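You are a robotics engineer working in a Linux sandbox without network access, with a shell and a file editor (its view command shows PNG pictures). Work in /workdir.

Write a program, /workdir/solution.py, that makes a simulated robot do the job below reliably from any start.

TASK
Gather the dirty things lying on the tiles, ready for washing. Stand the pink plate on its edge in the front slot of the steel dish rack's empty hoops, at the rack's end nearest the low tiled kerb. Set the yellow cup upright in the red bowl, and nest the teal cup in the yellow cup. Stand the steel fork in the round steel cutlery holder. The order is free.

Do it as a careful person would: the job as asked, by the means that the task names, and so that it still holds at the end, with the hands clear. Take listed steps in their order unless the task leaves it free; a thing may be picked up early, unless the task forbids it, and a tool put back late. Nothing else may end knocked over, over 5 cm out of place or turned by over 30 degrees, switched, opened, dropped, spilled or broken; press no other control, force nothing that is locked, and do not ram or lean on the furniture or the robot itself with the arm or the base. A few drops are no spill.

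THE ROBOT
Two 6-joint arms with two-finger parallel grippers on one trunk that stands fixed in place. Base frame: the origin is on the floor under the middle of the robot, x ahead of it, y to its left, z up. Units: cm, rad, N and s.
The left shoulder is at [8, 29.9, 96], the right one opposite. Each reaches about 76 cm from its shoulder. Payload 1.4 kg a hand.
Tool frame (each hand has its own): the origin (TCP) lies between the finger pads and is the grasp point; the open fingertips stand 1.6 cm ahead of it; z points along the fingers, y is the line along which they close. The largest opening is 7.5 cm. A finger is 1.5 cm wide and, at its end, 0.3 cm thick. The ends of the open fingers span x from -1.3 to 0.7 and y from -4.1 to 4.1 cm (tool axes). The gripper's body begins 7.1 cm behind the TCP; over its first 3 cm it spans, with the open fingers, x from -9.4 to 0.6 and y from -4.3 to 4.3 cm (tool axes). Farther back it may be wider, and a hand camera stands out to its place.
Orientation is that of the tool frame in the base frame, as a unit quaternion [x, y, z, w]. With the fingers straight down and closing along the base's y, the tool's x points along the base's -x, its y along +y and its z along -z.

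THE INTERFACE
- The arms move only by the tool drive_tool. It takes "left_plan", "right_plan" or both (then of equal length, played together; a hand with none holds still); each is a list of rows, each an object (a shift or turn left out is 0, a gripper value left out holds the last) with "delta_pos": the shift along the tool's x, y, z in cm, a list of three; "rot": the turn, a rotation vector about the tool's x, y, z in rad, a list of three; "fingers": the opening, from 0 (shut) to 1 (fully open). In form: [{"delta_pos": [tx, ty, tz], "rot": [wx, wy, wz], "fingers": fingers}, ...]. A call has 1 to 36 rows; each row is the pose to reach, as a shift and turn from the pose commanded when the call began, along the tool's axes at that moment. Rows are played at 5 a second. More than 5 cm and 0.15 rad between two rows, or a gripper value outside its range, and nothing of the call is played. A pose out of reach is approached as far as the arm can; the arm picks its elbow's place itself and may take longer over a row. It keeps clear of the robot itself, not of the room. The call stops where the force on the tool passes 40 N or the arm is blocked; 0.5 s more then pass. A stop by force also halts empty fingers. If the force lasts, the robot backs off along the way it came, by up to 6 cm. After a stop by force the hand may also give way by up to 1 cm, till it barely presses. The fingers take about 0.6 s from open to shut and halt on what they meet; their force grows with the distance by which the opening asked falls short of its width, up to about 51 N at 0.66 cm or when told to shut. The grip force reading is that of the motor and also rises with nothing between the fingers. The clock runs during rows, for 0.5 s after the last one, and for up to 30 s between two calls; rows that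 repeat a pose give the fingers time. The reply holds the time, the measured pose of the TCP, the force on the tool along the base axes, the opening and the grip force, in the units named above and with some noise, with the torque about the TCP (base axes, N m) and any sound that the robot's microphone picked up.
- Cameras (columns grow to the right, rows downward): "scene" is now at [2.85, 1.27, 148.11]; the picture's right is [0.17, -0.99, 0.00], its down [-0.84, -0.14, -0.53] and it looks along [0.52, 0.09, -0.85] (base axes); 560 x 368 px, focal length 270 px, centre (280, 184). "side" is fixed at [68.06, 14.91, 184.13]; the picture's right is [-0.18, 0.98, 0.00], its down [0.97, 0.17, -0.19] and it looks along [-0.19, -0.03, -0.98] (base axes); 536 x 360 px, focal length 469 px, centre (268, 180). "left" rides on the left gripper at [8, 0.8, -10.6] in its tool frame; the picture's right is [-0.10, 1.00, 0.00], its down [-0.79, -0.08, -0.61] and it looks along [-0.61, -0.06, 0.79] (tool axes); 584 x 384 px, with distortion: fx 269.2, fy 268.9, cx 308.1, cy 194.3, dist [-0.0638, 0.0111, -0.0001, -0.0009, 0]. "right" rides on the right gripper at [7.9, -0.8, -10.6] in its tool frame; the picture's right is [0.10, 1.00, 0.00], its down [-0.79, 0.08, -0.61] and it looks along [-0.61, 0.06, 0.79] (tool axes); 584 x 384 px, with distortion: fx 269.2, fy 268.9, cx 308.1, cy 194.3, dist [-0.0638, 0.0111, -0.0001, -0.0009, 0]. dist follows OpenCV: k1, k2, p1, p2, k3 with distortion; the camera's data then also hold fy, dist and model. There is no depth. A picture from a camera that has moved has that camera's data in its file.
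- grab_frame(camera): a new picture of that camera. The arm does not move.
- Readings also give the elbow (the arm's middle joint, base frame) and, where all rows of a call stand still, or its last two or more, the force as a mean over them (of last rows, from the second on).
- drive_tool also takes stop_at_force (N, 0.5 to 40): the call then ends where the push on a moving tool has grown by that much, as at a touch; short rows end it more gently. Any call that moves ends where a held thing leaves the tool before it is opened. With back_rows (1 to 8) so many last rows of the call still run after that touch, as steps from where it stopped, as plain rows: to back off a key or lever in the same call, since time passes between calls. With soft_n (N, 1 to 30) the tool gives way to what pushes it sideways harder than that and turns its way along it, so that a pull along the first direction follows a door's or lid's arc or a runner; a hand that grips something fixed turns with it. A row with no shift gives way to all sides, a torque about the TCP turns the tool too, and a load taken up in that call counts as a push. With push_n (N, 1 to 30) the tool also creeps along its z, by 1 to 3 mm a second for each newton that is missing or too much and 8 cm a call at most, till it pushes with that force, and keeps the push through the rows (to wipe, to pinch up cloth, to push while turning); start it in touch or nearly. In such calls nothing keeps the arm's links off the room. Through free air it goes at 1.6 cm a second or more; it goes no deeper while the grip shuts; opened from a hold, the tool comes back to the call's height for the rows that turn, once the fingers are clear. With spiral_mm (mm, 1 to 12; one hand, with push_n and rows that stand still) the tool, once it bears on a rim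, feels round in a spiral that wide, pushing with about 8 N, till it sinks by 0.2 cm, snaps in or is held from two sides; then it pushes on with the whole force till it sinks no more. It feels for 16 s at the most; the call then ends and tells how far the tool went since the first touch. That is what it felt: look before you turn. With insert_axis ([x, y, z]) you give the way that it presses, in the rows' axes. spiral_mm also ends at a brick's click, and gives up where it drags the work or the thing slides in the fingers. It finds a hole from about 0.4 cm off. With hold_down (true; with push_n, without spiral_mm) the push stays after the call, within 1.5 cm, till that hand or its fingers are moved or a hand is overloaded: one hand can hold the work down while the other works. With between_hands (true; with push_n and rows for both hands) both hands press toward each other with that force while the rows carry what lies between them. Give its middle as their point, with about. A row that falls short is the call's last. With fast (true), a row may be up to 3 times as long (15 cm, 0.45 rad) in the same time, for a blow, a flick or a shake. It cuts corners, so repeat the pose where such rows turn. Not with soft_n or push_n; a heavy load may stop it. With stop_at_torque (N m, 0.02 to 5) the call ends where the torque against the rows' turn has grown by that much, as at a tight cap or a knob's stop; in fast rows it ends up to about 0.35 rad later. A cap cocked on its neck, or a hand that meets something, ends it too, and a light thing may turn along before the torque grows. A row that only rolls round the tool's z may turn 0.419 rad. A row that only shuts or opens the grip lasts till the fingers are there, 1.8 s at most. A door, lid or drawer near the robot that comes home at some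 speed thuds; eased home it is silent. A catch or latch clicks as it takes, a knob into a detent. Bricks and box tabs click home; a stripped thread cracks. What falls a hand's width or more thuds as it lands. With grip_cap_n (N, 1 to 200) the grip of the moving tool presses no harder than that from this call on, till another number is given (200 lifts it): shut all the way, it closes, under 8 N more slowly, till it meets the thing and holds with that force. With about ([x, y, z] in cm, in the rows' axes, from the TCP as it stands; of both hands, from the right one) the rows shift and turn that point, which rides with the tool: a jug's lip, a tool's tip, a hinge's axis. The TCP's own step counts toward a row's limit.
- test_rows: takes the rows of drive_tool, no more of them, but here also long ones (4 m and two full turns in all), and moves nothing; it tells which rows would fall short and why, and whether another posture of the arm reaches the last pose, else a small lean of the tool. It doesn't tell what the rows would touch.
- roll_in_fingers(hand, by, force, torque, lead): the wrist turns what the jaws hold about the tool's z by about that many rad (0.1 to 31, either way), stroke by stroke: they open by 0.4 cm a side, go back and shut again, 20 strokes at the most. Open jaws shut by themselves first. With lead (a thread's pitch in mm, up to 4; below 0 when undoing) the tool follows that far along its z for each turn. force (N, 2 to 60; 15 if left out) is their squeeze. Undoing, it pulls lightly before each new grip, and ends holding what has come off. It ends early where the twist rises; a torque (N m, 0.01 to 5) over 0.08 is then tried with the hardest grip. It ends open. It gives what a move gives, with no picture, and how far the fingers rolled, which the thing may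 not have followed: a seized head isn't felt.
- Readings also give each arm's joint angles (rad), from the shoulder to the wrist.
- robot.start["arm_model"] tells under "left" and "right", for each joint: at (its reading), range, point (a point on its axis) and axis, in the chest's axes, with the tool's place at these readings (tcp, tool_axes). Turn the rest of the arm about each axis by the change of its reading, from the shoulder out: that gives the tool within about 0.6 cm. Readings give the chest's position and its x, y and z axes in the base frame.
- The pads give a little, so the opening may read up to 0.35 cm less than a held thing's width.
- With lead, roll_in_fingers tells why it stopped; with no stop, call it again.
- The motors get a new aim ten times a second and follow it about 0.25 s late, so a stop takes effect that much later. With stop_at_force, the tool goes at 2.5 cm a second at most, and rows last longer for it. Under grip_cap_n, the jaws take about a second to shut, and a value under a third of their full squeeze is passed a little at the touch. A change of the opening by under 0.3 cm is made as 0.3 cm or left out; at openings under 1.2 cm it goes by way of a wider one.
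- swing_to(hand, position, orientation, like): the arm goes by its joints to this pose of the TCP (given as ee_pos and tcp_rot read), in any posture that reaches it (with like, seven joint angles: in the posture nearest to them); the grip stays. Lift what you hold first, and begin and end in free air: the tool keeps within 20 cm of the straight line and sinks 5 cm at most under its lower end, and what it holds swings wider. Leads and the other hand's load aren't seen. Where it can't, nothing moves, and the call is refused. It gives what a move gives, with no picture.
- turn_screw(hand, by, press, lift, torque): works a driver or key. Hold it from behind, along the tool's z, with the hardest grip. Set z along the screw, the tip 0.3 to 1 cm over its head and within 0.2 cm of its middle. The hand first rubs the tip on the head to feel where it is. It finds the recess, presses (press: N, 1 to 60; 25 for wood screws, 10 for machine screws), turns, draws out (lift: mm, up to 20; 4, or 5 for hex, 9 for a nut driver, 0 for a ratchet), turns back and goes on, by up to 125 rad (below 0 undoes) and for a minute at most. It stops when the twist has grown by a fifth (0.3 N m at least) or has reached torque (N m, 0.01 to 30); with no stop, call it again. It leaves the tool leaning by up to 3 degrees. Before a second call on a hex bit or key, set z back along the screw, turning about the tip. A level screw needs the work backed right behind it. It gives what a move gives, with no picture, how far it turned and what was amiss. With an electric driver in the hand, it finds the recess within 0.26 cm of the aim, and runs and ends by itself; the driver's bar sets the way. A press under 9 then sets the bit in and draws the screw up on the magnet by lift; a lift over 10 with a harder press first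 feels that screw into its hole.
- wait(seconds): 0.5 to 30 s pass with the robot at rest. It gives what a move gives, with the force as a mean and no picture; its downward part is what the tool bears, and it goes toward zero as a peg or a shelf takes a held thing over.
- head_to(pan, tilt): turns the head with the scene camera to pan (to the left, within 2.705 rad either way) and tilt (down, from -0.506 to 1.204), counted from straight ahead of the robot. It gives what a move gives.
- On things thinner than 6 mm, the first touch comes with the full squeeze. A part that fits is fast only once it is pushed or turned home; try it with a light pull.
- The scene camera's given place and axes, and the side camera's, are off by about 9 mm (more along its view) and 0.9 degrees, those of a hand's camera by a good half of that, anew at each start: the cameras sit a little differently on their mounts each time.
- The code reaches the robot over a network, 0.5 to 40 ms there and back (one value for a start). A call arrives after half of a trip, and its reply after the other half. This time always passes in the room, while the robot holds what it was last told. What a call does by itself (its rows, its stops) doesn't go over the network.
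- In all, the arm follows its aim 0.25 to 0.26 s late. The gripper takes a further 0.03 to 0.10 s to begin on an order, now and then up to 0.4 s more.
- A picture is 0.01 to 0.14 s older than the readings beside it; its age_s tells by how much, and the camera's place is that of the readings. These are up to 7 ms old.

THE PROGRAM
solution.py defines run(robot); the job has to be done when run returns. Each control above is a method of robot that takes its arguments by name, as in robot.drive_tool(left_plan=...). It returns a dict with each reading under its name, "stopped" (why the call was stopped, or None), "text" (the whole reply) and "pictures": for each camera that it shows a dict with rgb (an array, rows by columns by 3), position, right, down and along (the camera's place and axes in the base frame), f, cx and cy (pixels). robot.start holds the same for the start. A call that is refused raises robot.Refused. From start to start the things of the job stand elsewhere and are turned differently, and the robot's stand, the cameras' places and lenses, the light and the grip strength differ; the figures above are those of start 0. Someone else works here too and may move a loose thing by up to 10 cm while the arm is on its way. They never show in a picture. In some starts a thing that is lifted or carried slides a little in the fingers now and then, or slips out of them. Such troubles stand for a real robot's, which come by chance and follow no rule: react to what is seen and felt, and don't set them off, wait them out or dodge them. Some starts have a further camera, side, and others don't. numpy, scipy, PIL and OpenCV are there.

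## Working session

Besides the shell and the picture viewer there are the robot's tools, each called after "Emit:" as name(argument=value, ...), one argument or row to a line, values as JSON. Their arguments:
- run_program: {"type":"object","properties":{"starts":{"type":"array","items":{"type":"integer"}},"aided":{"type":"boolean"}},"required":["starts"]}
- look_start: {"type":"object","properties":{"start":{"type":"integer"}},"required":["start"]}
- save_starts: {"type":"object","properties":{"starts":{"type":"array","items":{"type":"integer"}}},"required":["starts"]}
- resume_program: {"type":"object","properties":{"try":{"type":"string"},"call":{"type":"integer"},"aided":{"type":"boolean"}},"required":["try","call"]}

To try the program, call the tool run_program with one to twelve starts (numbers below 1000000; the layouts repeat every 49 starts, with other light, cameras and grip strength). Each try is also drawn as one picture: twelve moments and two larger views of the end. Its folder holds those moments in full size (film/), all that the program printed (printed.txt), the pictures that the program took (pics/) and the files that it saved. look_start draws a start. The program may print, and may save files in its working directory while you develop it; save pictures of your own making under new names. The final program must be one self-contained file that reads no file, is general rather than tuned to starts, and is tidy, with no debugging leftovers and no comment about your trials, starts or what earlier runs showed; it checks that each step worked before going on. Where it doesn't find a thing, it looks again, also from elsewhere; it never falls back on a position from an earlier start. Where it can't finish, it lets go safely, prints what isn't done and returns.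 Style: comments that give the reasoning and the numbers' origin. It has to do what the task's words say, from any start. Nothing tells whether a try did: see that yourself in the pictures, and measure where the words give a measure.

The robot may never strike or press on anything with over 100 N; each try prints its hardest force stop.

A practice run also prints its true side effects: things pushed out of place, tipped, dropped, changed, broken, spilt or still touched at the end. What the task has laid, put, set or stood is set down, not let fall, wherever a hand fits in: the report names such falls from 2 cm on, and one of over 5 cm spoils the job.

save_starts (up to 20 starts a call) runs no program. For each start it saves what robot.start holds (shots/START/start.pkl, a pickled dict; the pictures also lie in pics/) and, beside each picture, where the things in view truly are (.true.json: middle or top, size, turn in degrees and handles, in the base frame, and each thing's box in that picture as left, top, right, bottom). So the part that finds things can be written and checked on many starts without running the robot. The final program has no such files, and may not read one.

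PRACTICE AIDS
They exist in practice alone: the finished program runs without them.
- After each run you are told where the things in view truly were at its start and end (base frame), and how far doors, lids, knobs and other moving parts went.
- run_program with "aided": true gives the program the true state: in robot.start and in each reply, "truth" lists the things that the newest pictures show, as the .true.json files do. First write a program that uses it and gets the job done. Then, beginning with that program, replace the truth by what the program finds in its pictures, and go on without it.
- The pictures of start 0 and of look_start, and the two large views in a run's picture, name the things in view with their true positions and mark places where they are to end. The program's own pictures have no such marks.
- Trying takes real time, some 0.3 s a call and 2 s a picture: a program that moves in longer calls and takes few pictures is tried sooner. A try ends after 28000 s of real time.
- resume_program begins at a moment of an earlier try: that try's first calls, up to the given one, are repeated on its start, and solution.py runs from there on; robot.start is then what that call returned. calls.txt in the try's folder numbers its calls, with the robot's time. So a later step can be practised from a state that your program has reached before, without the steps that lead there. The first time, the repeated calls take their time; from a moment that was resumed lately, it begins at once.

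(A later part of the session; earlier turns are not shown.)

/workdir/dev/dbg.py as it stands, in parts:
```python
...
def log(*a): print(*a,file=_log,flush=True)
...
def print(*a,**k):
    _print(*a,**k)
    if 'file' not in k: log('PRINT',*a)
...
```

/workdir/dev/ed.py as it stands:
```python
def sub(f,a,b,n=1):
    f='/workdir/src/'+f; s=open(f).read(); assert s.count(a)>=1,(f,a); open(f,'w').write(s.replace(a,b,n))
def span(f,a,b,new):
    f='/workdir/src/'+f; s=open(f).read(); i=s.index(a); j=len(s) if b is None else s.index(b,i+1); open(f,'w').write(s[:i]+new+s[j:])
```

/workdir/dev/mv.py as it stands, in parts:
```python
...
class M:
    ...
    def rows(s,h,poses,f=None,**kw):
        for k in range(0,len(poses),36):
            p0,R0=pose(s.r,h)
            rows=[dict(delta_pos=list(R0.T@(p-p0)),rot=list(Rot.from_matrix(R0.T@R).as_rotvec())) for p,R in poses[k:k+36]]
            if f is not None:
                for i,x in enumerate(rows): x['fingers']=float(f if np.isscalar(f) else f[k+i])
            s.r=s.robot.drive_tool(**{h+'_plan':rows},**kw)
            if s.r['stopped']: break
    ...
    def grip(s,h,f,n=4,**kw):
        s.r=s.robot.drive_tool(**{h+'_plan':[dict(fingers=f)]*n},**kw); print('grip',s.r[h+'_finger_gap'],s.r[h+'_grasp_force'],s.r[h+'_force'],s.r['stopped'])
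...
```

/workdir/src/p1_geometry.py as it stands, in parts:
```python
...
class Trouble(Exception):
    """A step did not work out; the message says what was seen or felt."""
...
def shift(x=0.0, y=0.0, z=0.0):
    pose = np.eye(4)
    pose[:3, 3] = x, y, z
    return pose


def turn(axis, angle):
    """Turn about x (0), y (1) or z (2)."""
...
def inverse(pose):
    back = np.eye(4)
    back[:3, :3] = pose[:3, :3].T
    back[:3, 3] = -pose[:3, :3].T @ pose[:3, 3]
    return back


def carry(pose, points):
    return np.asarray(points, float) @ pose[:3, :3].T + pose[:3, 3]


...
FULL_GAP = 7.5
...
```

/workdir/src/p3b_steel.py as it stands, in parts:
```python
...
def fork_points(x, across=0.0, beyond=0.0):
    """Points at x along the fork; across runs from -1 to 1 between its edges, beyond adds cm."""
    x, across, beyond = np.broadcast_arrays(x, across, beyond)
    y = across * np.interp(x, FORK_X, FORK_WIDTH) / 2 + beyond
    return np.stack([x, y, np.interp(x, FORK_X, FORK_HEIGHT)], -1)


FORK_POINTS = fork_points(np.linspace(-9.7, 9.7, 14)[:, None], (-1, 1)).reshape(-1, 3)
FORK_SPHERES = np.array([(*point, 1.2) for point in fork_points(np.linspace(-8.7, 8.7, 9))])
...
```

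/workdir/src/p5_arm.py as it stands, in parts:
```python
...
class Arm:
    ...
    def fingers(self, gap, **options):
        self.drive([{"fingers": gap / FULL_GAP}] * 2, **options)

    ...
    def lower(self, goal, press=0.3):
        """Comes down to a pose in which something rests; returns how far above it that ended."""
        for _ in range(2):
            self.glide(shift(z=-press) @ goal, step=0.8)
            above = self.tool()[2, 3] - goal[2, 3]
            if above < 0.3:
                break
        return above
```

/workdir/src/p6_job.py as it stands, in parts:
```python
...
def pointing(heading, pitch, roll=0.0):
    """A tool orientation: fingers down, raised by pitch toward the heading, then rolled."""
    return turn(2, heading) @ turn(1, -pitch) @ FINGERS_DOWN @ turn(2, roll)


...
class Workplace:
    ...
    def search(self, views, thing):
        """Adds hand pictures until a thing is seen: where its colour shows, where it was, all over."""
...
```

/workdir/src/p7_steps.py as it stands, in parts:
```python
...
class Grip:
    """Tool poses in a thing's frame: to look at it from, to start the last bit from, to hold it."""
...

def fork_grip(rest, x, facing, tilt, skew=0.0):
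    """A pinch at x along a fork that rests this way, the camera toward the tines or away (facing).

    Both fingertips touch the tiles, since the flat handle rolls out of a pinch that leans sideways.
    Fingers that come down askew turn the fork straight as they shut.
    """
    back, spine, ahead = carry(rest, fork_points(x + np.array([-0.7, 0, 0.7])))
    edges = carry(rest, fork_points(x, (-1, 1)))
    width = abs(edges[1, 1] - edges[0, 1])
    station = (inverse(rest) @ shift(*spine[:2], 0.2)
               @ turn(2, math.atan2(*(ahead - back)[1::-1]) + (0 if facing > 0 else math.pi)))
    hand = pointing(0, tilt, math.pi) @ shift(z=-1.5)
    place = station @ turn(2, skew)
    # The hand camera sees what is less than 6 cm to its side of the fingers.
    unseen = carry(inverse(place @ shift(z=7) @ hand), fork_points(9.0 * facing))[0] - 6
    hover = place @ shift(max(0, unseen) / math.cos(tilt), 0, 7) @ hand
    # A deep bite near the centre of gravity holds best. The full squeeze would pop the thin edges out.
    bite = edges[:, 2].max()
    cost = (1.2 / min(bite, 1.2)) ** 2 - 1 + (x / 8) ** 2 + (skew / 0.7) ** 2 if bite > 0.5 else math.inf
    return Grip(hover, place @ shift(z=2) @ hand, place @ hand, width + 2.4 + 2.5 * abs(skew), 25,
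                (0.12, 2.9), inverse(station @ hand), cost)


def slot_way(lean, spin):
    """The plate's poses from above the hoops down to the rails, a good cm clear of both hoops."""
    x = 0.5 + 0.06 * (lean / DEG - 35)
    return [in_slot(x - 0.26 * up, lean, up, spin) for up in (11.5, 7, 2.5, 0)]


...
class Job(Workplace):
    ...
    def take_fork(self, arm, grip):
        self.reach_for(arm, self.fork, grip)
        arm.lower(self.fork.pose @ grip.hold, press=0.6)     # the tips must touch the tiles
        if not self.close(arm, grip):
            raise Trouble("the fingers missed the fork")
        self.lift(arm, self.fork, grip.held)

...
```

View /workdir/m0.png

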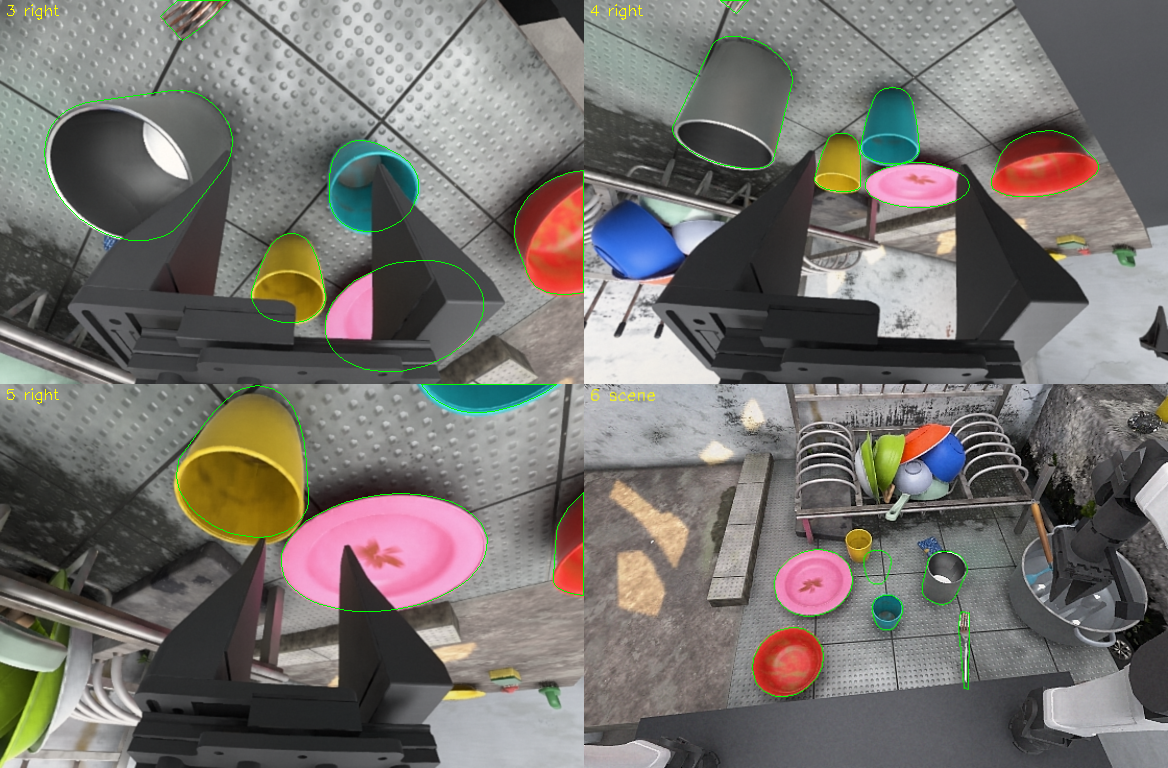

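```bash
cd /workdir && cat > dev/t_grips.py <<'E'
import re,glob,sys
for f in sorted(sum([glob.glob(f'/workdir/runs/{a}*/log.txt') for a in sys.argv[1:]],[])):
    L=open(f).read().split('\n')
    for i,l in enumerate(L):
        if l.startswith('>reach_for') and 'fork' in l:
            j=i+1
            while j<len(L) and 'fingers 0' not in L[j] and not L[j].startswith(('PRINT','>survey')): j+=1
            if j>=len(L) or 'fingers 0' not in L[j]: continue
            m=re.search(r't=(\S+) fingers 0 -> (\S+) (\S+) \[(.*?)\] F \[(.*?)\]',L[j]); t0=float(m[1]); out=[]; op=re.search(r'gap (\S+)',L[j-1])[1]
            k=j+1
            while k<len(L) and not L[k].startswith(('>let_go','PRINT')):
                n=re.search(r't=(\S+) \w+ (\d+) rows.*gap (\S+) (\S+)',L[k])
                if n: out.append(f'{float(n[1])-t0:.0f}s:{n[3]}/{float(n[4]):.0f}'+(' LEFT '+re.search(r'row \d+',L[k])[0]+'/'+n[2] if 'left the' in L[k] else ''))
                k+=1
            print(f.split('/')[-2],l.split()[1][0],'open',op,'z',m[4].split()[2],'Fz',m[5].split()[2],'grip',m[2],m[3],'|',' '.join(out[:2]+out[2:][-2:]))
E
python3 dev/t_grips.py 011 012 014 015 016 017
```

```text
011_start2 r open 3.18 z 76.85 Fz 4.2 grip 0.8 53.9 | 2s:0.8/54 4s:0.8/54 6s:0.8/54
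011_start2 r open 3.2 z 76.72 Fz 4.8 grip 0.96 54.0 | 2s:0.96/54 8s:0.96/54 11s:0.96/54 13s:0.96/54
011_start3 r open 3.25 z 76.5 Fz 4.1 grip 0.93 54.3 | 2s:0.0/37 LEFT row 5/5
011_start3 r open 3.31 z 76.51 Fz 5.2 grip 0.96 53.9 | 2s:0.96/54 10s:0.96/55 14s:0.96/53 15s:0.96/54
011_start8 r open 3.22 z 76.59 Fz 3.9 grip 0.72 50.0 | 2s:0.72/50 5s:0.72/50 7s:0.72/50
011_start8 l open 3.22 z 76.8 Fz 6.7 grip 0.93 49.8 | 2s:1.04/0 3s:0.0/37 LEFT row 1/27
011_start8 l open 3.31 z 76.85 Fz 7.6 grip 0.96 50.4 | 2s:0.96/50 8s:0.96/50 11s:0.96/50 12s:0.96/50
012_start34 r open 3.21 z 77.41 Fz 19.2 grip 1.66 58.5 | 
012_start34 r open 3.26 z 77.08 Fz 15. grip 1.96 57.6 | 
012_start34 r open 3.16 z 77.35 Fz 16.8 grip 1.66 58.2 | 
012_start34 r open 3.16 z 77.26 Fz 16.3 grip 1.56 58.3 | 
012_start34 r open 3.15 z 77.33 Fz 17.2 grip 1.57 57.7 | 
012_start34 r open 3.24 z 77.68 Fz 16.6 grip 0.42 58.1 | 2s:0.0/40 LEFT row 5/5
012_start36 r open 3.17 z 77.05 Fz 7.8 grip 0.57 49.8 | 2s:0.57/50 5s:0.57/50 7s:0.57/50 8s:0.57/50
012_start36 r open 3.2 z 76.46 Fz 4.1 grip 0.94 49.8 | 2s:0.94/50 9s:0.94/50 12s:0.94/50 14s:0.94/50
012_start7 r open 3.26 z 76.72 Fz 8.2 grip 0.75 56.4 | 2s:0.71/56 3s:0.71/56 5s:0.71/56
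012_start7 r open 3.21 z 76.61 Fz 6.7 grip 0.95 56.1 | 2s:0.95/56 8s:0.95/55 12s:0.95/56 13s:0.95/56
014_start16 l open 3.2 z 77. Fz 9.2 grip 0.94 60.2 | 2s:0.94/61 7s:0.94/60 12s:0.94/60 13s:0.94/60
014_start34 r open 4.24 z 77.1 Fz 15.7 grip 2.0 58.0 | 
014_start34 r open 3.19 z 77.21 Fz 23.3 grip 0.0 44.0 | 
014_start34 r open 4.22 z 76.97 Fz 1.9 grip 0.0 0.2 | 
014_start34 r open 4.27 z 77.15 Fz 15.3 grip 0.19 58.3 | 2s:0.19/58 3s:0.19/58 5s:0.18/58 6s:0.18/58
014_start63 l open 3.21 z 76.67 Fz 3.1 grip 0.72 54.7 | 2s:0.72/55 7s:0.72/55 9s:0.72/55 10s:0.72/55
014_start63 l open 3.24 z 76.63 Fz 4.4 grip 0.96 54.9 | 2s:0.96/55 9s:0.96/55 15s:0.96/55 16s:0.96/55
014_start66 r open 3.26 z 76.46 Fz 6.4 grip 0.0 37.1 | 
014_start66 r open 4.29 z 76.52 Fz 2.2 grip 0.7 55.3 | 2s:0.7/55 4s:0.7/55 6s:0.7/55 7s:0.7/55
014_start66 l open 3.23 z 76.69 Fz 2.7 grip 0.93 55.1 | 2s:0.93/55 8s:0.93/55 12s:0.93/55 13s:0.93/55
014_start69 r open 3.15 z 76.7 Fz 6.8 grip 0.94 54.8 | 2s:0.94/55 8s:0.94/55 12s:0.94/55 13s:0.94/55
014_start71 r open 3.23 z 76.36 Fz 10.4 grip 0.0 38.9 | 
014_start71 r open 3.2 z 76.42 Fz 9.8 grip 0.0 43.4 | 
014_start71 r open 3.2 z 76.63 Fz 3.1 grip 0.78 57.1 | 2s:0.78/57 5s:0.78/57 7s:0.78/57
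014_start71 l open 3.26 z 76.63 Fz 2.7 grip 0.95 57.1 | 2s:0.95/58 8s:0.95/57 12s:0.95/57 13s:0.95/56
014_start80 r open 3.16 z 76.6 Fz 10.7 grip 0.0 39.4 | 
014_start80 r open 3.2 z 76.72 Fz 9. grip 0.78 58.3 | 2s:0.16/59 8s:0.16/57 12s:0.16/57 14s:0.16/58
014_start9 l open 3.17 z 76.59 Fz 2.9 grip 0.71 53.4 | 2s:0.71/54 6s:0.71/54 8s:0.71/54 9s:0.71/54
014_start9 l open 3.21 z 76.77 Fz 4.3 grip 0.94 53.9 | 2s:0.94/54 8s:0.94/54 12s:0.94/54 14s:0.94/54
015_start14 l open 3.24 z 76.61 Fz 1.9 grip 0.68 55.0 | 2s:0.68/55 4s:0.68/55 6s:0.68/55 7s:0.68/55
015_start14 l open 3.18 z 76.7 Fz 2.7 grip 0.92 54.7 | 2s:0.92/55 3s:0.92/56 8s:0.92/55 10s:0.92/55
015_start14 l open 3.22 z 76.59 Fz 5.5 grip 0.72 35.6 | 2s:0.72/35 3s:0.72/36 8s:0.7/35 10s:0.7/35
015_start14 l open 3.18 z 76.64 Fz 6.3 grip 0.96 23.0 | 2s:0.96/23 3s:0.96/22 8s:0.96/23 10s:0.96/23
015_start14 l open 3.16 z 76.96 Fz 6.2 grip 0.0 0.5 | 
015_start14 l open 3.18 z 76.61 Fz 3.1 grip 0.86 29.9 | 2s:0.86/29 3s:0.86/29 8s:0.86/30 10s:0.86/30
015_start14 l open 3.16 z 76.78 Fz 1.1 grip 0.92 54.6 | 2s:0.92/55 3s:0.92/55 8s:0.92/55 10s:0.92/55
015_start14 l open 3.2 z 76.6 Fz 5.1 grip 0.88 34.3 | 2s:0.86/34 3s:0.86/34 8s:0.86/34 10s:0.86/34
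015_start14 l open 3.12 z 76.66 Fz 9.9 grip 0.86 17.7 | 2s:0.86/13 3s:0.86/13 5s:0.86/14 7s:0.86/14
015_start14 l open 3.34 z 76.8 Fz 7.6 grip 0.0 38.6 | 
015_start14 l open 3.2 z 76.6 Fz 4.3 grip 0.76 11.7 | 2s:0.0/17 LEFT row 5/5
015_start14 l open 3.16 z 76.58 Fz 9.7 grip 0.68 54.7 | 2s:0.68/55 3s:0.22/56 10s:0.2/55 11s:0.2/56
015_start20 r open 3.23 z 76.69 Fz 6.7 grip 0.93 54.9 | 2s:0.0/40 LEFT row 5/5
015_start20 r open 3.17 z 76.74 Fz 8.4 grip 0.96 55.5 | 2s:0.96/55 9s:0.96/54 14s:0.96/54 15s:0.96/55
015_start31 r open 3.21 z 76.61 Fz 1.1 grip 0.63 57.8 | 2s:0.63/58 7s:0.63/58 9s:0.64/58
015_start31 r open 3.25 z 76.46 Fz 29.6 grip 0.0 31.5 | 
015_start31 r open 3.21 z 76.61 Fz 5.6 grip 0.97 16.2 | 2s:0.97/16 3s:0.97/16 7s:0.97/16 8s:0.97/16
015_start31 r open 3.16 z 76.62 Fz 5.4 grip 0.74 40.9 | 2s:0.74/41 3s:0.74/41 7s:0.73/40 9s:0.74/41
015_start31 r open 3.25 z 76.62 Fz 7.4 grip 0.9 25.3 | 2s:0.9/25 3s:0.9/25 7s:0.9/25 8s:0.9/25
015_start31 r open 3.21 z 76.99 Fz 12.5 grip 0.0 44.8 | 
015_start31 r open 3.21 z 76.68 Fz 2. grip 0.84 57.9 | 2s:0.84/58 3s:0.84/58 5s:0.84/58 6s:0.0/45 LEFT row 3/7
015_start31 r open 3.21 z 76.87 Fz 9.9 grip 0.07 0.5 | 
015_start31 r open 3.16 z 76.53 Fz 5.9 grip 0.0 44.6 | 
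015_start31 r open 3.21 z 76.63 Fz 2.7 grip 0.9 19.7 | 2s:0.56/1
015_start31 r open 3.05 z 76.72 Fz 10. grip 0.71 48.0 | 2s:0.7/48 3s:0.7/48 8s:0.7/47 10s:0.69/47
015_start31 r open 3.19 z 76.6 Fz 5.3 grip 0.84 58.0 | 2s:0.0/44 LEFT row 5/5
015_start31 r open 3.21 z 76.68 Fz 1.3 grip 0.92 57.9 | 2s:0.92/58 3s:0.92/58 5s:0.92/58 6s:0.0/44 LEFT row 5/7
015_start31 r open 3.21 z 76.68 Fz 15.3 grip 0.63 58.2 | 2s:0.62/58 3s:0.62/58 10s:0.62/58 11s:0.62/58
015_start31 r open 3.22 z 76.64 Fz 1.4 grip 0.97 12.5 | 2s:0.97/13 3s:0.97/13 7s:0.97/13 9s:0.97/12
015_start31 r open 3.18 z 76.6 Fz 7.2 grip 0.73 57.8 | 2s:0.71/58 4s:0.71/58 7s:0.71/57 9s:0.71/58
015_start31 r open 3.22 z 76.88 Fz 1.2 grip 1.05 0.1 | 2s:1.06/0
015_start31 r open 3.16 z 76.63 Fz 4.4 grip 0.92 57.8 | 2s:0.92/59 3s:0.92/58 5s:0.92/58 7s:0.0/44 LEFT row 7/7
015_start31 r open 3.21 z 76.63 Fz 2.4 grip 0.71 33.9 | 2s:0.71/34 3s:0.71/34 7s:0.71/33 8s:0.71/33
015_start31 r open 3.21 z 76.69 Fz 0.9 grip 0.85 13.6 | 2s:0.85/13 3s:0.85/13 6s:0.85/14 8s:0.85/14
015_start31 r open 3.16 z 76.86 Fz 9.8 grip 0.0 36.8 | 
015_start31 r open 3.21 z 76.51 Fz 26.8 grip 0.0 33.2 | 
015_start31 r open 3.21 z 77.08 Fz 9.7 grip 0.0 45.2 | 
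015_start9 l open 3.17 z 76.66 Fz 3.1 grip 0.71 54.0 | 2s:0.71/54 6s:0.71/54 8s:0.71/54 9s:0.71/54
015_start9 l open 3.21 z 76.78 Fz 4.1 grip 0.94 54.2 | 2s:0.94/54 8s:0.94/53 12s:0.94/54 14s:0.94/54
016_start14 r open 2.98 z 76.49 Fz 4.2 grip 0.0 1.6 | 
016_start14 r open 3.0 z 76.48 Fz 5. grip 0.96 28.8 | 2s:0.62/44 4s:0.0/0 LEFT row 5/12
016_start14 r open 3.08 z 76.66 Fz 5.4 grip 0.78 26.2 | 2s:0.76/25 5s:0.76/25
016_start20 r open 3.04 z 76.63 Fz 9.6 grip 0.61 49.1 | 2s:0.0/42 LEFT row 5/5
016_start20 r open 2.98 z 76.75 Fz 6.3 grip 0.67 44.2 | 2s:0.67/44 5s:0.64/43
016_start20 l open 2.53 z 76.55 Fz 4.3 grip 0.22 27.6 | 2s:0.22/29 4s:0.0/42 LEFT row 5/10
016_start20 l open 3.1 z 76.59 Fz 2.9 grip 0.8 37.0 | 2s:0.8/37 10s:0.8/37
016_start20 r open 3.26 z 76.74 Fz 4.4 grip 0.77 27.0 | 2s:0.77/27 3s:0.77/27
016_start20 l open 4.86 z 76.5 Fz 3.5 grip 2.34 20.8 | 2s:2.34/20 4s:2.34/21
016_start20 r open 3.17 z 76.72 Fz 6.9 grip 0.64 24.1 | 2s:0.64/25 4s:0.0/42 LEFT row 7/18
016_start31 r open 3.02 z 76.6 Fz 11.5 grip 0.62 50.2 | 2s:0.6/49 4s:0.6/50
016_start31 r open 2.94 z 76.63 Fz 6.6 grip 0.74 41.2 | 2s:0.73/41 7s:0.73/41
016_start31 r open 3.16 z 76.7 Fz 8.9 grip 1.67 23.4 | 
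016_start31 r open 3.08 z 76.86 Fz 9.1 grip 1.6 22.0 | 
016_start31 r open 3.0 z 76.73 Fz 8.8 grip 1.64 22.2 | 
016_start31 r open 3.04 z 76.8 Fz 6.9 grip 1.65 22.8 | 
016_start31 r open 3.05 z 76.92 Fz 6.7 grip 1.57 22.7 | 
016_start57 r open 3.02 z 76.71 Fz 5.8 grip 0.65 27.7 | 2s:0.63/27 5s:0.65/27
017_start14 r open 3.04 z 76.51 Fz 3.2 grip 1.16 22.1 | 2s:0.6/26 3s:0.6/27 5s:0.6/26 6s:0.6/27
017_start14 l open 3.04 z 76.8 Fz 3.5 grip 0.0 14.2 | 
017_start14 l open 3.2 z 76.6 Fz 1.9 grip 0.9 26.2 | 2s:0.88/25 7s:0.88/25 13s:0.88/25 14s:0.88/25
017_start20 r open 3.01 z 76.74 Fz 7.9 grip 0.77 39.8 | 2s:0.77/40 7s:0.77/39 11s:0.77/40 12s:0.77/39
017_start34 r open 4.09 z 77.04 Fz 17. grip 2.16 21.4 | 2s:0.0/45 LEFT row 5/5
017_start34 r open 3.57 z 77.85 Fz 30.2 grip 0.47 24.1 | 2s:0.44/23 14s:0.44/22 16s:0.44/22 16s:0.44/22
017_start34 r open 2.63 z 76.44 Fz 2.2 grip 0.26 25.4 | 2s:0.26/25 5s:0.26/25 10s:0.26/25 11s:0.26/25
017_start36 r open 5.01 z 76.35 Fz 9.3 grip 0.76 42.5 | 2s:0.64/38 10s:0.62/36 12s:0.62/36 13s:0.62/36
017_start36 r open 3.13 z 76.6 Fz 4.1 grip 0.69 35.6 | 2s:0.69/35 6s:0.69/35 10s:0.69/35 11s:0.69/35
017_start39 r open 3.02 z 76.67 Fz 5.3 grip 1.7 21.1 | 2s:1.7/21 6s:1.7/21 9s:1.65/26
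017_start39 r open 3.02 z 76.75 Fz 5.8 grip 0.73 38.0 | 2s:0.0/34 LEFT row 5/5
017_start39 r open 3.08 z 76.78 Fz 5.8 grip 0.78 34.6 | 2s:0.0/30 LEFT row 5/5
017_start39 r open 3.08 z 76.64 Fz 6.1 grip 0.76 34.7 | 2s:0.73/35 10s:0.73/34 14s:0.73/34 16s:0.73/34
017_start7 r open 3.08 z 76.68 Fz 7.5 grip 1.31 25.2 | 2s:1.28/24 3s:1.28/24 5s:0.0/43 LEFT row 5/7
017_start7 r open 4.51 z 76.78 Fz 3. grip 2.41 20.6 | 2s:2.41/21 6s:2.41/21 12s:2.41/21 13s:2.41/21
```

```bash
cd /workdir && grep -H "PRINT" runs/*/log.txt | grep -v "fork\|All four\|exp" | cut -c1-170; grep -H "left the tool" runs/00*/log.txt runs/010*/log.txt | cut -c1-220; cat dev/e_drop.py dev/c_cups.py dev/t_land.py
```

```text
runs/010_start1/log.txt:PRINT yellow cup: the yellow cup is not where it was
runs/010_start1/log.txt:PRINT pink plate: the pink plate is not where it was
runs/010_start1/log.txt:PRINT pink plate: the pink plate is not where it was
runs/010_start1/log.txt:PRINT pink plate: the pink plate is not where it was
runs/011_start3/log.txt:PRINT the right arm was stopped: stopped in row 5 (right hand): the held thing left the tool; the commanded pose is now the measured one
runs/011_start8/log.txt:PRINT the left arm was stopped: stopped in row 1 (left hand): the held thing left the tool; the commanded pose is now the measured one
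runs/012_start0/log.txt:PRINT teal cup: the teal cup is not where it was
runs/012_start0/log.txt:PRINT teal cup: no arm can take the teal cup and bring it to its place
runs/012_start12/log.txt:PRINT teal cup: the teal cup is not where it was
runs/012_start12/log.txt:PRINT teal cup: the teal cup is not where it was
runs/012_start13/log.txt:PRINT teal cup: the teal cup is not where it was
runs/012_start34/log.txt:PRINT teal cup: the teal cup is not where it was
runs/012_start34/log.txt:PRINT teal cup: the teal cup is not where it was
runs/012_start34/log.txt:PRINT clearing up: the right arm was stopped: stopped in row 4 (right hand): the arm was blocked; the commanded pose is now the measured one
runs/012_start34/log.txt:PRINT teal cup: the teal cup is not where it was
runs/012_start34/log.txt:PRINT teal cup: the teal cup is not where it was
runs/012_start34/log.txt:PRINT teal cup: the teal cup is not where it was
runs/012_start34/log.txt:PRINT teal cup: the teal cup is not where it was
runs/012_start34/log.txt:PRINT yellow cup: no arm can take the yellow cup and bring it to its place
runs/012_start34/log.txt:PRINT yellow cup: no arm can take the yellow cup and bring it to its place
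runs/012_start34/log.txt:PRINT yellow cup: no arm can take the yellow cup and bring it to its place
runs/012_start34/log.txt:PRINT pink plate: no arm can take the pink plate and bring it to its place
runs/012_start34/log.txt:PRINT yellow cup: no arm can take the yellow cup and bring it to its place
runs/012_start34/log.txt:PRINT yellow cup: no arm can take the yellow cup and bring it to its place
runs/012_start34/log.txt:PRINT yellow cup: no arm can take the yellow cup and bring it to its place
runs/012_start34/log.txt:PRINT yellow cup: no arm can take the yellow cup and bring it to its place
runs/012_start34/log.txt:PRINT pink plate: no arm can take the pink plate and bring it to its place
runs/012_start34/log.txt:PRINT pink plate: no arm can take the pink plate and bring it to its place
runs/012_start36/log.txt:PRINT teal cup: the teal cup is not where it was
runs/012_start36/log.txt:PRINT teal cup: the teal cup is not where it was
runs/012_start7/log.txt:PRINT yellow cup: the right arm was stopped: stopped in row 5 (right hand): the held thing left the tool; the commanded pose is now the measured o
runs/012_start7/log.txt:PRINT yellow cup: no arm can take the yellow cup and bring it to its place
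runs/012_start7/log.txt:PRINT yellow cup: no arm can take the yellow cup and bring it to its place
runs/012_start7/log.txt:PRINT yellow cup: no arm can take the yellow cup and bring it to its place
runs/012_start7/log.txt:PRINT yellow cup: no arm can take the yellow cup and bring it to its place
runs/012_start7/log.txt:PRINT yellow cup: no arm can take the yellow cup and bring it to its place
runs/012_start7/log.txt:PRINT yellow cup: no arm can take the yellow cup and bring it to its place
runs/012_start7/log.txt:PRINT yellow cup: no arm can take the yellow cup and bring it to its place
runs/012_start7/log.txt:PRINT Not done: yellow cup, teal cup
runs/013_start1/log.txt:PRINT yellow cup: dropped on purpose
runs/013_start2/log.txt:PRINT yellow cup: dropped on purpose
runs/013_start2/log.txt:PRINT teal cup: dropped on purpose
runs/013_start2/log.txt:PRINT teal cup: the yellow cup is not where it was
runs/013_start4/log.txt:PRINT yellow cup: dropped on purpose
runs/013_start4/log.txt:PRINT yellow cup: no arm can take the yellow cup and bring it to its place
runs/013_start5/log.txt:PRINT yellow cup: dropped on purpose
runs/013_start5/log.txt:PRINT yellow cup: no arm can take the yellow cup and bring it to its place
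runs/013_start5/log.txt:PRINT yellow cup: no arm can take the yellow cup and bring it to its place
runs/013_start6/log.txt:PRINT yellow cup: dropped on purpose
runs/013_start6/log.txt:PRINT yellow cup: no arm can take the yellow cup and bring it to its place
runs/013_start6/log.txt:PRINT yellow cup: no arm can take the yellow cup and bring it to its place
runs/013_start7/log.txt:PRINT yellow cup: dropped on purpose
runs/013_start7/log.txt:PRINT teal cup: dropped on purpose
runs/013_start7/log.txt:PRINT teal cup: the yellow cup is not where it was
runs/013_start7/log.txt:PRINT teal cup: the yellow cup is not where it was
runs/015_start20/log.txt:PRINT Not done: pink plate
runs/015_start9/log.txt:PRINT Not done: pink plate
runs/016_start57/log.txt:PRINT teal cup: the teal cup is not where it was
runs/017_start36/log.txt:PRINT yellow cup: the fingers missed the yellow cup
runs/017_start39/log.txt:PRINT pink plate: no arm can take the pink plate and bring it to its place
runs/010_start1/log.txt:   t=208.5 right 26 rows at [-48.99 -25.94  81.14] err [-21.22   6.66 -22.39] 91.1 deg F [ 0.4 -0.1  0.2] gap 0.0 41.6 slack 0.83 stopped in row 1 (right hand): the held thing left the tool; the c
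runs/010_start1/log.txt:!stand_fork: the right arm was stopped: stopped in row 1 (right hand): the held thing left the tool; the commanded pose is now the measured one
runs/010_start1/log.txt:PRINT fork: the right arm was stopped: stopped in row 1 (right hand): the held thing left the tool; the commanded pose is now the measured one
runs/010_start1/log.txt:   t=335.2 right 22 rows at [-34.48 -29.81  98.04] err [-6.5   2.79 -5.49] 36.5 deg F [ 0.7 -0.4 -1.9] gap 0.0 39.5 slack 0.81 stopped in row 13 (right hand): the held thing left the tool; the com
runs/010_start1/log.txt:!stand_fork: the right arm was stopped: stopped in row 13 (right hand): the held thing left the tool; the commanded pose is now the measured one
runs/010_start1/log.txt:PRINT fork: the right arm was stopped: stopped in row 13 (right hand): the held thing left the tool; the commanded pose is now the measured one

_travel=Arm.travel; _dropped=set()
def _travel2(self,goal,gap=None):
    th=self.thing
    if th is not None and th.name in DROP and th.name not in _dropped:
        _dropped.add(th.name)
        path=self.route(self.q,goal,self.place.obstacles(self),self.gap)
        rng=np.random.default_rng(int(abs(self.place.robot.start['left_ee_pos'][0]*1000+self.place.robot.start['head pan, tilt'][0]*1e5))+len(_dropped)+SEED)
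        f=rng.uniform(*FRAC); n=max(2,int(round(f*len(path))))
        log('  DROPPING',th.name,n,'of',len(path),'from',carry(self.tool(path[n-1])@self.held,th.middle))
        self.play(path[:n]); self.fingers(self.gap+1.0)
        self.place.robot.wait(seconds=1.5); tlog(self.place,th.name)
        raise Trouble('dropped on purpose')
    _travel(self,goal,gap)
Arm.travel=_travel2
_wrap(Job,'turn_cup'); _wrap(Job,'check_fork')
def _skip(name,attr):
    def f(self): self.skipped=getattr(self,'skipped',set())|{attr}; raise _Done
    setattr(Job,name,f)
class _Done(BaseException): pass
_run3=run
def run(robot):
    try: _run3(robot)
    except _Done: pass
DROP={'yellow cup','teal cup'}; FRAC=(0.15,1.0); SEED=0
_skip('rack_plate','plate')
"""planner coverage for things that have landed anywhere: t_land.py KIND N"""
from t_plan import *
import t_plan
def free(j,th,P,gap=0.0):
    sp=carry_spheres(P,th.spheres); sp[:,3]*=.35 if th is j.fork else 1
    b,c,o=j.obstacles(j.arms[0],(th,),hollow=(j.bowl,j.plate))
    for t in (j.bowl,j.plate):
        if t is not th and t.pose[2,3]<76: c=np.vstack([c,(*t.pose[:2,3],5.5,78)])
    return carry(P,getattr(th,'middle',(0,0,0)))[0]>-56 and min(box_gaps(sp,b[1:]).min(),cylinder_gaps(sp,c).min(),sphere_gaps(sp,o).min())>gap
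def go2(kind,n):
    i=n%40; j=fakejob(i); OUT.clear(); j.looks=0; t0=time.time(); rng=np.random.default_rng(n)
    for a in j.arms: j.park(a)
    j.searching=False
    th,st={'fork':(j.fork,j.stand_fork),'yellow':(j.yellow,j.set_yellow),'teal':(j.teal,j.nest_teal),'plate':(j.plate,j.rack_plate)}[kind]
    for t in {'fork':(j.yellow,j.teal,j.plate),'yellow':(),'teal':(j.yellow,),'plate':(j.yellow,j.teal)}[kind]+((j.plate,) if os.environ.get('NOPLATE') else ()): t.pose=j.goal(t); j.placed.add(t)
    a=th.pose[:2,3]; b={'fork':j.holder.pose[:2,3],'plate':np.array([-22,0])}.get(kind,j.bowl.pose[:2,3])
    while True:
        xy=a+(b-a)*rng.uniform(0,.8)+rng.normal(size=2)*(4 if kind=='fork' else 7); Y=turn(2,rng.uniform(0,6.3))
        if kind=='fork': k=rng.choice(4,p=(.7,.1,.1,.1)); P=shift(*xy,75)@Y@FORK_RESTS[k]
        elif kind=='plate': k=0; P=shift(*xy,75)
        else: k=0; P=shift(*xy)@Y@lying(-4,0,0)
        if free(j,th,P): break
    th.pose=P; head=f'{n} [{xy.round()} {math.atan2(Y[1,0],Y[0,0])/DEG:.0f} r{k} holder {np.linalg.norm(carry(P,th.points)[:,:2]-j.holder.pose[:2,3],axis=1).min()-5:.1f}] '
    for rep in range(4):
        try:
            j.fork_may_stand=False; st()
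            if th in j.placed or th is not j.fork and j.in_place(th): return True,head+' | '.join(OUT)+f' {time.time()-t0:.0f}s'
            for a in j.arms: j.park(a)
        except Trouble as t:
            import traceback
            OUT.append(f'!!{str(t)[:24]} @'+'/'.join(f'{f.name}' for f in traceback.extract_tb(t.__traceback__)[1:-1])); break
    return False,head+' | '.join(OUT)
if __name__=='__main__':
    from multiprocessing import Pool
    L=range(int(sys.argv[2])) if len(sys.argv)==3 else map(int,sys.argv[2:])
    with Pool(2) as p: R=p.starmap(go2,[(sys.argv[1],n) for n in L],1)
    print(sum(r[0] for r in R),'of',len(R),'direct',sum(r[0] and '|' not in r[1] for r in R))
    for ok,s in R:
        if not ok or os.environ.get('ALL'): print(s)
```

```bash
cd /workdir && cp -r src src_v17 && cd dev && cat t_plan.py && python3 - <<'E'
from ed import *
# A: fork grip
span('p7_steps.py','def fork_grip(','def slot_way(','''def fork_spread(tool):
    """How wide the part of the fork is that comes between the fingers, which are 47 degree wedges."""
    x, y, z = carry(inverse(tool), FORK_POINTS).T
    return 2 * np.abs(y[(x < 1) & (z < 2.7 + 1.07 * x)]).max()


def fork_grip(rest, x, facing, tilt, skew=0.0):
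    """A pinch at x along a fork that rests this way, the camera toward the tines or away (facing).

    Both fingertips touch the tiles, since the flat handle rolls out of a pinch that leans sideways.
    Fingers that come down askew turn the fork straight as they shut.
    """
    back, spine, ahead = carry(rest, fork_points(x + np.array([-0.7, 0, 0.7])))
    station = (inverse(rest) @ shift(*spine[:2], 0.2)
               @ turn(2, math.atan2(*(ahead - back)[1::-1]) + (0 if facing > 0 else math.pi)))
    hand = pointing(0, tilt, math.pi) @ shift(z=-1.5)
    place = station @ turn(2, skew)
    # The hand camera sees what is less than 6 cm to its side of the fingers.
    unseen = carry(inverse(place @ shift(z=7) @ hand), fork_points(9.0 * facing))[0] - 6
    hover = place @ shift(max(0, unseen) / math.cos(tilt), 0, 7) @ hand
    # It holds best in a deep bite near its centre of gravity, with nothing wider between the fingers.
    edges = carry(rest, fork_points(x, (-1, 1)))
    bite, wider = edges[:, 2].max(), fork_spread(station @ hand) - abs(edges[1, 1] - edges[0, 1])
    opening = fork_spread(place @ hand) + 2.2
    cost = (1.2 / min(bite, 1.2)) ** 2 - 1 + (x / 8) ** 2 + max(0, wider) + (skew / 0.7) ** 2
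    return Grip(hover, place @ shift(z=2.6) @ hand, place @ hand, opening, 25, (0.12, 2.9),
                inverse(station @ hand), cost if bite > 0.5 and opening <= FULL_GAP else math.inf)


''')
sub('p3b_steel.py','np.linspace(-9.7, 9.7, 14)','np.linspace(-9.7, 9.7, 40)')
sub('p7_steps.py','''        arm.lower(self.fork.pose @ grip.hold, press=0.6)     # the tips must touch the tiles
''','''        if arm.lower(self.fork.pose @ grip.hold, press=0.6) > 0.9:
            raise Trouble("the fingertips do not get down to the tiles")
''')
sub('p5_arm.py','''            if above < 0.3:
                break
''','''            if not 0.3 < above < 1.6:          # only this much can be the joints' friction
                break
''')
E
FORK=1 OMP_NUM_THREADS=1 timeout 550 python3 t_plan.py 0 2>&1 | tail -45 | cut -c1-150
```

```text
from fake import *
import lib
def look(self):
    _,slope,prior=self.camera(self.q); self.doubt=self.doubt-self.doubt@slope.T@np.linalg.solve(prior+PICTURE_NOISE,slope@self.doubt); self.place.looks+=1
Job.check_fork=lambda s:(s.look_at(s.holder.pose[:2,3]),s.placed.add(s.fork)); Arm.look=look; Job.refit=lambda s,v,t:None; Job.look_in_hand=lambda s,a:None; Job.overview=lambda s:None; Job.see=lambda s,v,t:None
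_e=easiest; OUT=[]
def e(o,t):
    o=list(o); r=_e(o,t); fn=sys._getframe(1).f_code.co_name
    if isinstance(r[0],Arm): OUT.append(f'{t.name[:4] if fn=="set_cup" else fn} {r[0].name[0]} {min(x[0] for x in o):.1f}'+(f' l{r[2]/DEG:.0f} s{r[3]/DEG:.0f}' if fn=='rack_plate' else '')+(f' x{carry(r[1].hold,(0,0,1.5))[0]:.0f} f{np.sign(r[1].hold[0,0]):+.0f} t{math.asin(r[1].hold[0,2])/DEG:.0f} s{math.asin(r[1].hold[1,0])/DEG:.0f}' if t.name=='fork' else ''))
    return r
lib.easiest=e
def go(i,seed=0):
    j=fakejob(i); OUT.clear(); j.looks=0; t0=time.time()
    if seed:
        rng=np.random.default_rng(seed*100+i); th=j.things[rng.integers(6)]
        for _ in range(200):
            a=rng.uniform(0,6.3); P=shift(*rng.uniform(5,10)*np.array([math.cos(a),math.sin(a)]))@th.pose; pts=carry(P,th.points)
            if -56<P[0,3] and pts[:,0].max()<-13 and pts[:,1].max()<23 and np.linalg.norm(pts[:,:2]-(-36,-63),axis=1).min()>16 and all(np.linalg.norm(pts[:,:2]-o.pose[:2,3],axis=1).min()>getattr(o,'radius',1)+1 and np.linalg.norm(P[:2,3]-o.pose[:2,3])>6 for o in j.things if o is not th): OUT.append(f'[{th.name} {P[:2,3].round()}]'); th.pose=P; break
    if os.environ.get('FORK'):
        j.yellow.pose=j.goal(j.yellow); j.teal.pose=j.goal(j.teal); j.plate.pose=j.goal(j.plate)
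    for st,th in ((j.set_yellow,j.yellow),(j.nest_teal,j.teal),(j.rack_plate,j.plate),(j.stand_fork,j.fork))[3*bool(os.environ.get('FORK')):]:
      for rep in range(3):
        try:
            j.searching=True
            for a in j.arms: j.park(a)
            j.searching=False; j.fork_may_stand=False
            st()
            if th in j.placed or th is not j.fork and j.in_place(th): j.placed.add(th); break
        except Trouble as t:
            import traceback
            OUT.append(f'!!{th.name}: {str(t)[:40]} @'+'/'.join(f'{f.name}:{f.lineno}' for f in traceback.extract_tb(t.__traceback__)[1:-1]))
            try: j.recover()
            except Trouble as t: OUT.append(f'!!!{t}')
            break
    try:
        j.searching=True
        for a in j.arms: j.park(a)
    except Trouble as t: OUT.append(f'!!!{t}')
    return f'{i} '+' | '.join(OUT)+f' rows {j.robot.rows} looks {j.looks} {time.time()-t0:.0f}s'
if __name__=='__main__':
    from multiprocessing import Pool
    seed=int(sys.argv[1]); L=[int(a) for a in sys.argv[2:]] or range(40)
    with Pool(2) as p:
        for r in p.starmap(go,[(i,seed) for i in L]): print(r)
0 move_fork r 5.8 x0 f-1 t27 s21 | stand_fork l 4.4 x-2 f+1 t20 s-0 rows 460 looks 10 4s
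1 stand_fork r 2.7 x-1 f+1 t10 s0 rows 181 looks 7 4s
2 stand_fork r 2.6 x-2 f+1 t20 s0 rows 137 looks 7 2s
3 stand_fork r 2.4 x0 f+1 t30 s0 rows 206 looks 7 3s
4 stand_fork r 2.7 x-2 f+1 t10 s0 rows 180 looks 6 2s
5 stand_fork l 3.1 x-2 f+1 t10 s0 rows 289 looks 9 2s
6 stand_fork r 2.7 x-2 f+1 t10 s0 rows 164 looks 6 2s
7 move_fork l 4.6 x1 f+1 t-30 s0 | stand_fork r 3.2 x1 f+1 t30 s-0 rows 336 looks 12 5s
8 stand_fork r 3.0 x-2 f+1 t10 s0 rows 162 looks 5 2s
9 stand_fork r 3.1 x-4 f+1 t0 s0 rows 183 looks 6 3s
10 move_fork l 5.2 x-2 f-1 t0 s0 | stand_fork l 4.2 x-2 f+1 t10 s0 rows 374 looks 9 3s
11 stand_fork r 3.4 x-2 f+1 t10 s0 rows 142 looks 5 2s
12 move_fork r 6.6 x1 f+1 t-30 s0 | stand_fork l 4.6 x-1 f+1 t10 s-0 rows 396 looks 10 4s
13 stand_fork r 3.4 x-4 f+1 t10 s0 rows 304 looks 10 2s
14 move_fork r 4.8 x0 f-1 t27 s-21 | stand_fork l 3.1 x0 f+1 t30 s0 rows 279 looks 11 4s
15 move_fork r 4.8 x0 f+1 t-14 s-24 | stand_fork r 3.2 x0 f+1 t30 s-0 rows 271 looks 6 9s
16 stand_fork l 2.4 x0 f+1 t30 s0 rows 174 looks 7 2s
17 move_fork r 6.0 x0 f-1 t27 s-21 | stand_fork l 5.8 x-2 f+1 t10 s-0 rows 405 looks 11 4s
18 move_fork l 5.1 x1 f+1 t-30 s0 | stand_fork l 4.3 x-1 f+1 t10 s-0 rows 279 looks 7 3s
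19 stand_fork r 2.7 x-2 f+1 t10 s0 rows 172 looks 6 2s
20 stand_fork r 2.5 x0 f+1 t30 s0 rows 186 looks 6 2s
21 stand_fork l 3.9 x-4 f+1 t-10 s0 rows 214 looks 7 2s
22 stand_fork r 2.7 x-1 f+1 t10 s0 rows 141 looks 6 3s
23 stand_fork l 2.8 x-1 f+1 t10 s0 rows 244 looks 10 2s
24 stand_fork r 2.7 x-2 f+1 t10 s0 rows 188 looks 7 4s
25 stand_fork l 2.8 x-2 f+1 t10 s0 rows 228 looks 8 2s
26 stand_fork r 3.7 x-2 f+1 t20 s0 rows 197 looks 6 3s
27 stand_fork r 2.3 x0 f+1 t30 s0 rows 204 looks 6 2s
28 stand_fork r 2.6 x0 f+1 t30 s0 rows 141 looks 6 2s
29 stand_fork r 3.2 x-2 f+1 t20 s0 rows 282 looks 8 2s
30 stand_fork r 2.7 x-2 f+1 t10 s0 rows 188 looks 6 3s
31 stand_fork r 2.4 x-1 f+1 t20 s0 rows 176 looks 6 2s
32 stand_fork r 2.4 x-1 f+1 t20 s0 rows 141 looks 5 2s
33 stand_fork r 2.6 x-2 f+1 t20 s0 rows 184 looks 7 2s
34 move_fork r 7.8 x8 f-1 t0 s45 | stand_fork r 3.0 x1 f+1 t30 s-0 rows 239 looks 9 4s
35 stand_fork r 2.7 x-2 f+1 t10 s0 rows 147 looks 6 2s
36 move_fork r 5.6 x-2 f-1 t-14 s24 | stand_fork r 3.5 x-2 f+1 t20 s-0 rows 243 looks 7 5s
37 stand_fork r 3.2 x-3 f+1 t10 s0 rows 206 looks 6 2s
38 stand_fork r 3.0 x-2 f+1 t10 s0 rows 182 looks 5 3s
39 move_fork l 9.5 x7 f+1 t-30 s0 | stand_fork r 4.4 x-1 f+1 t30 s-0 rows 313 looks 11 5s
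```

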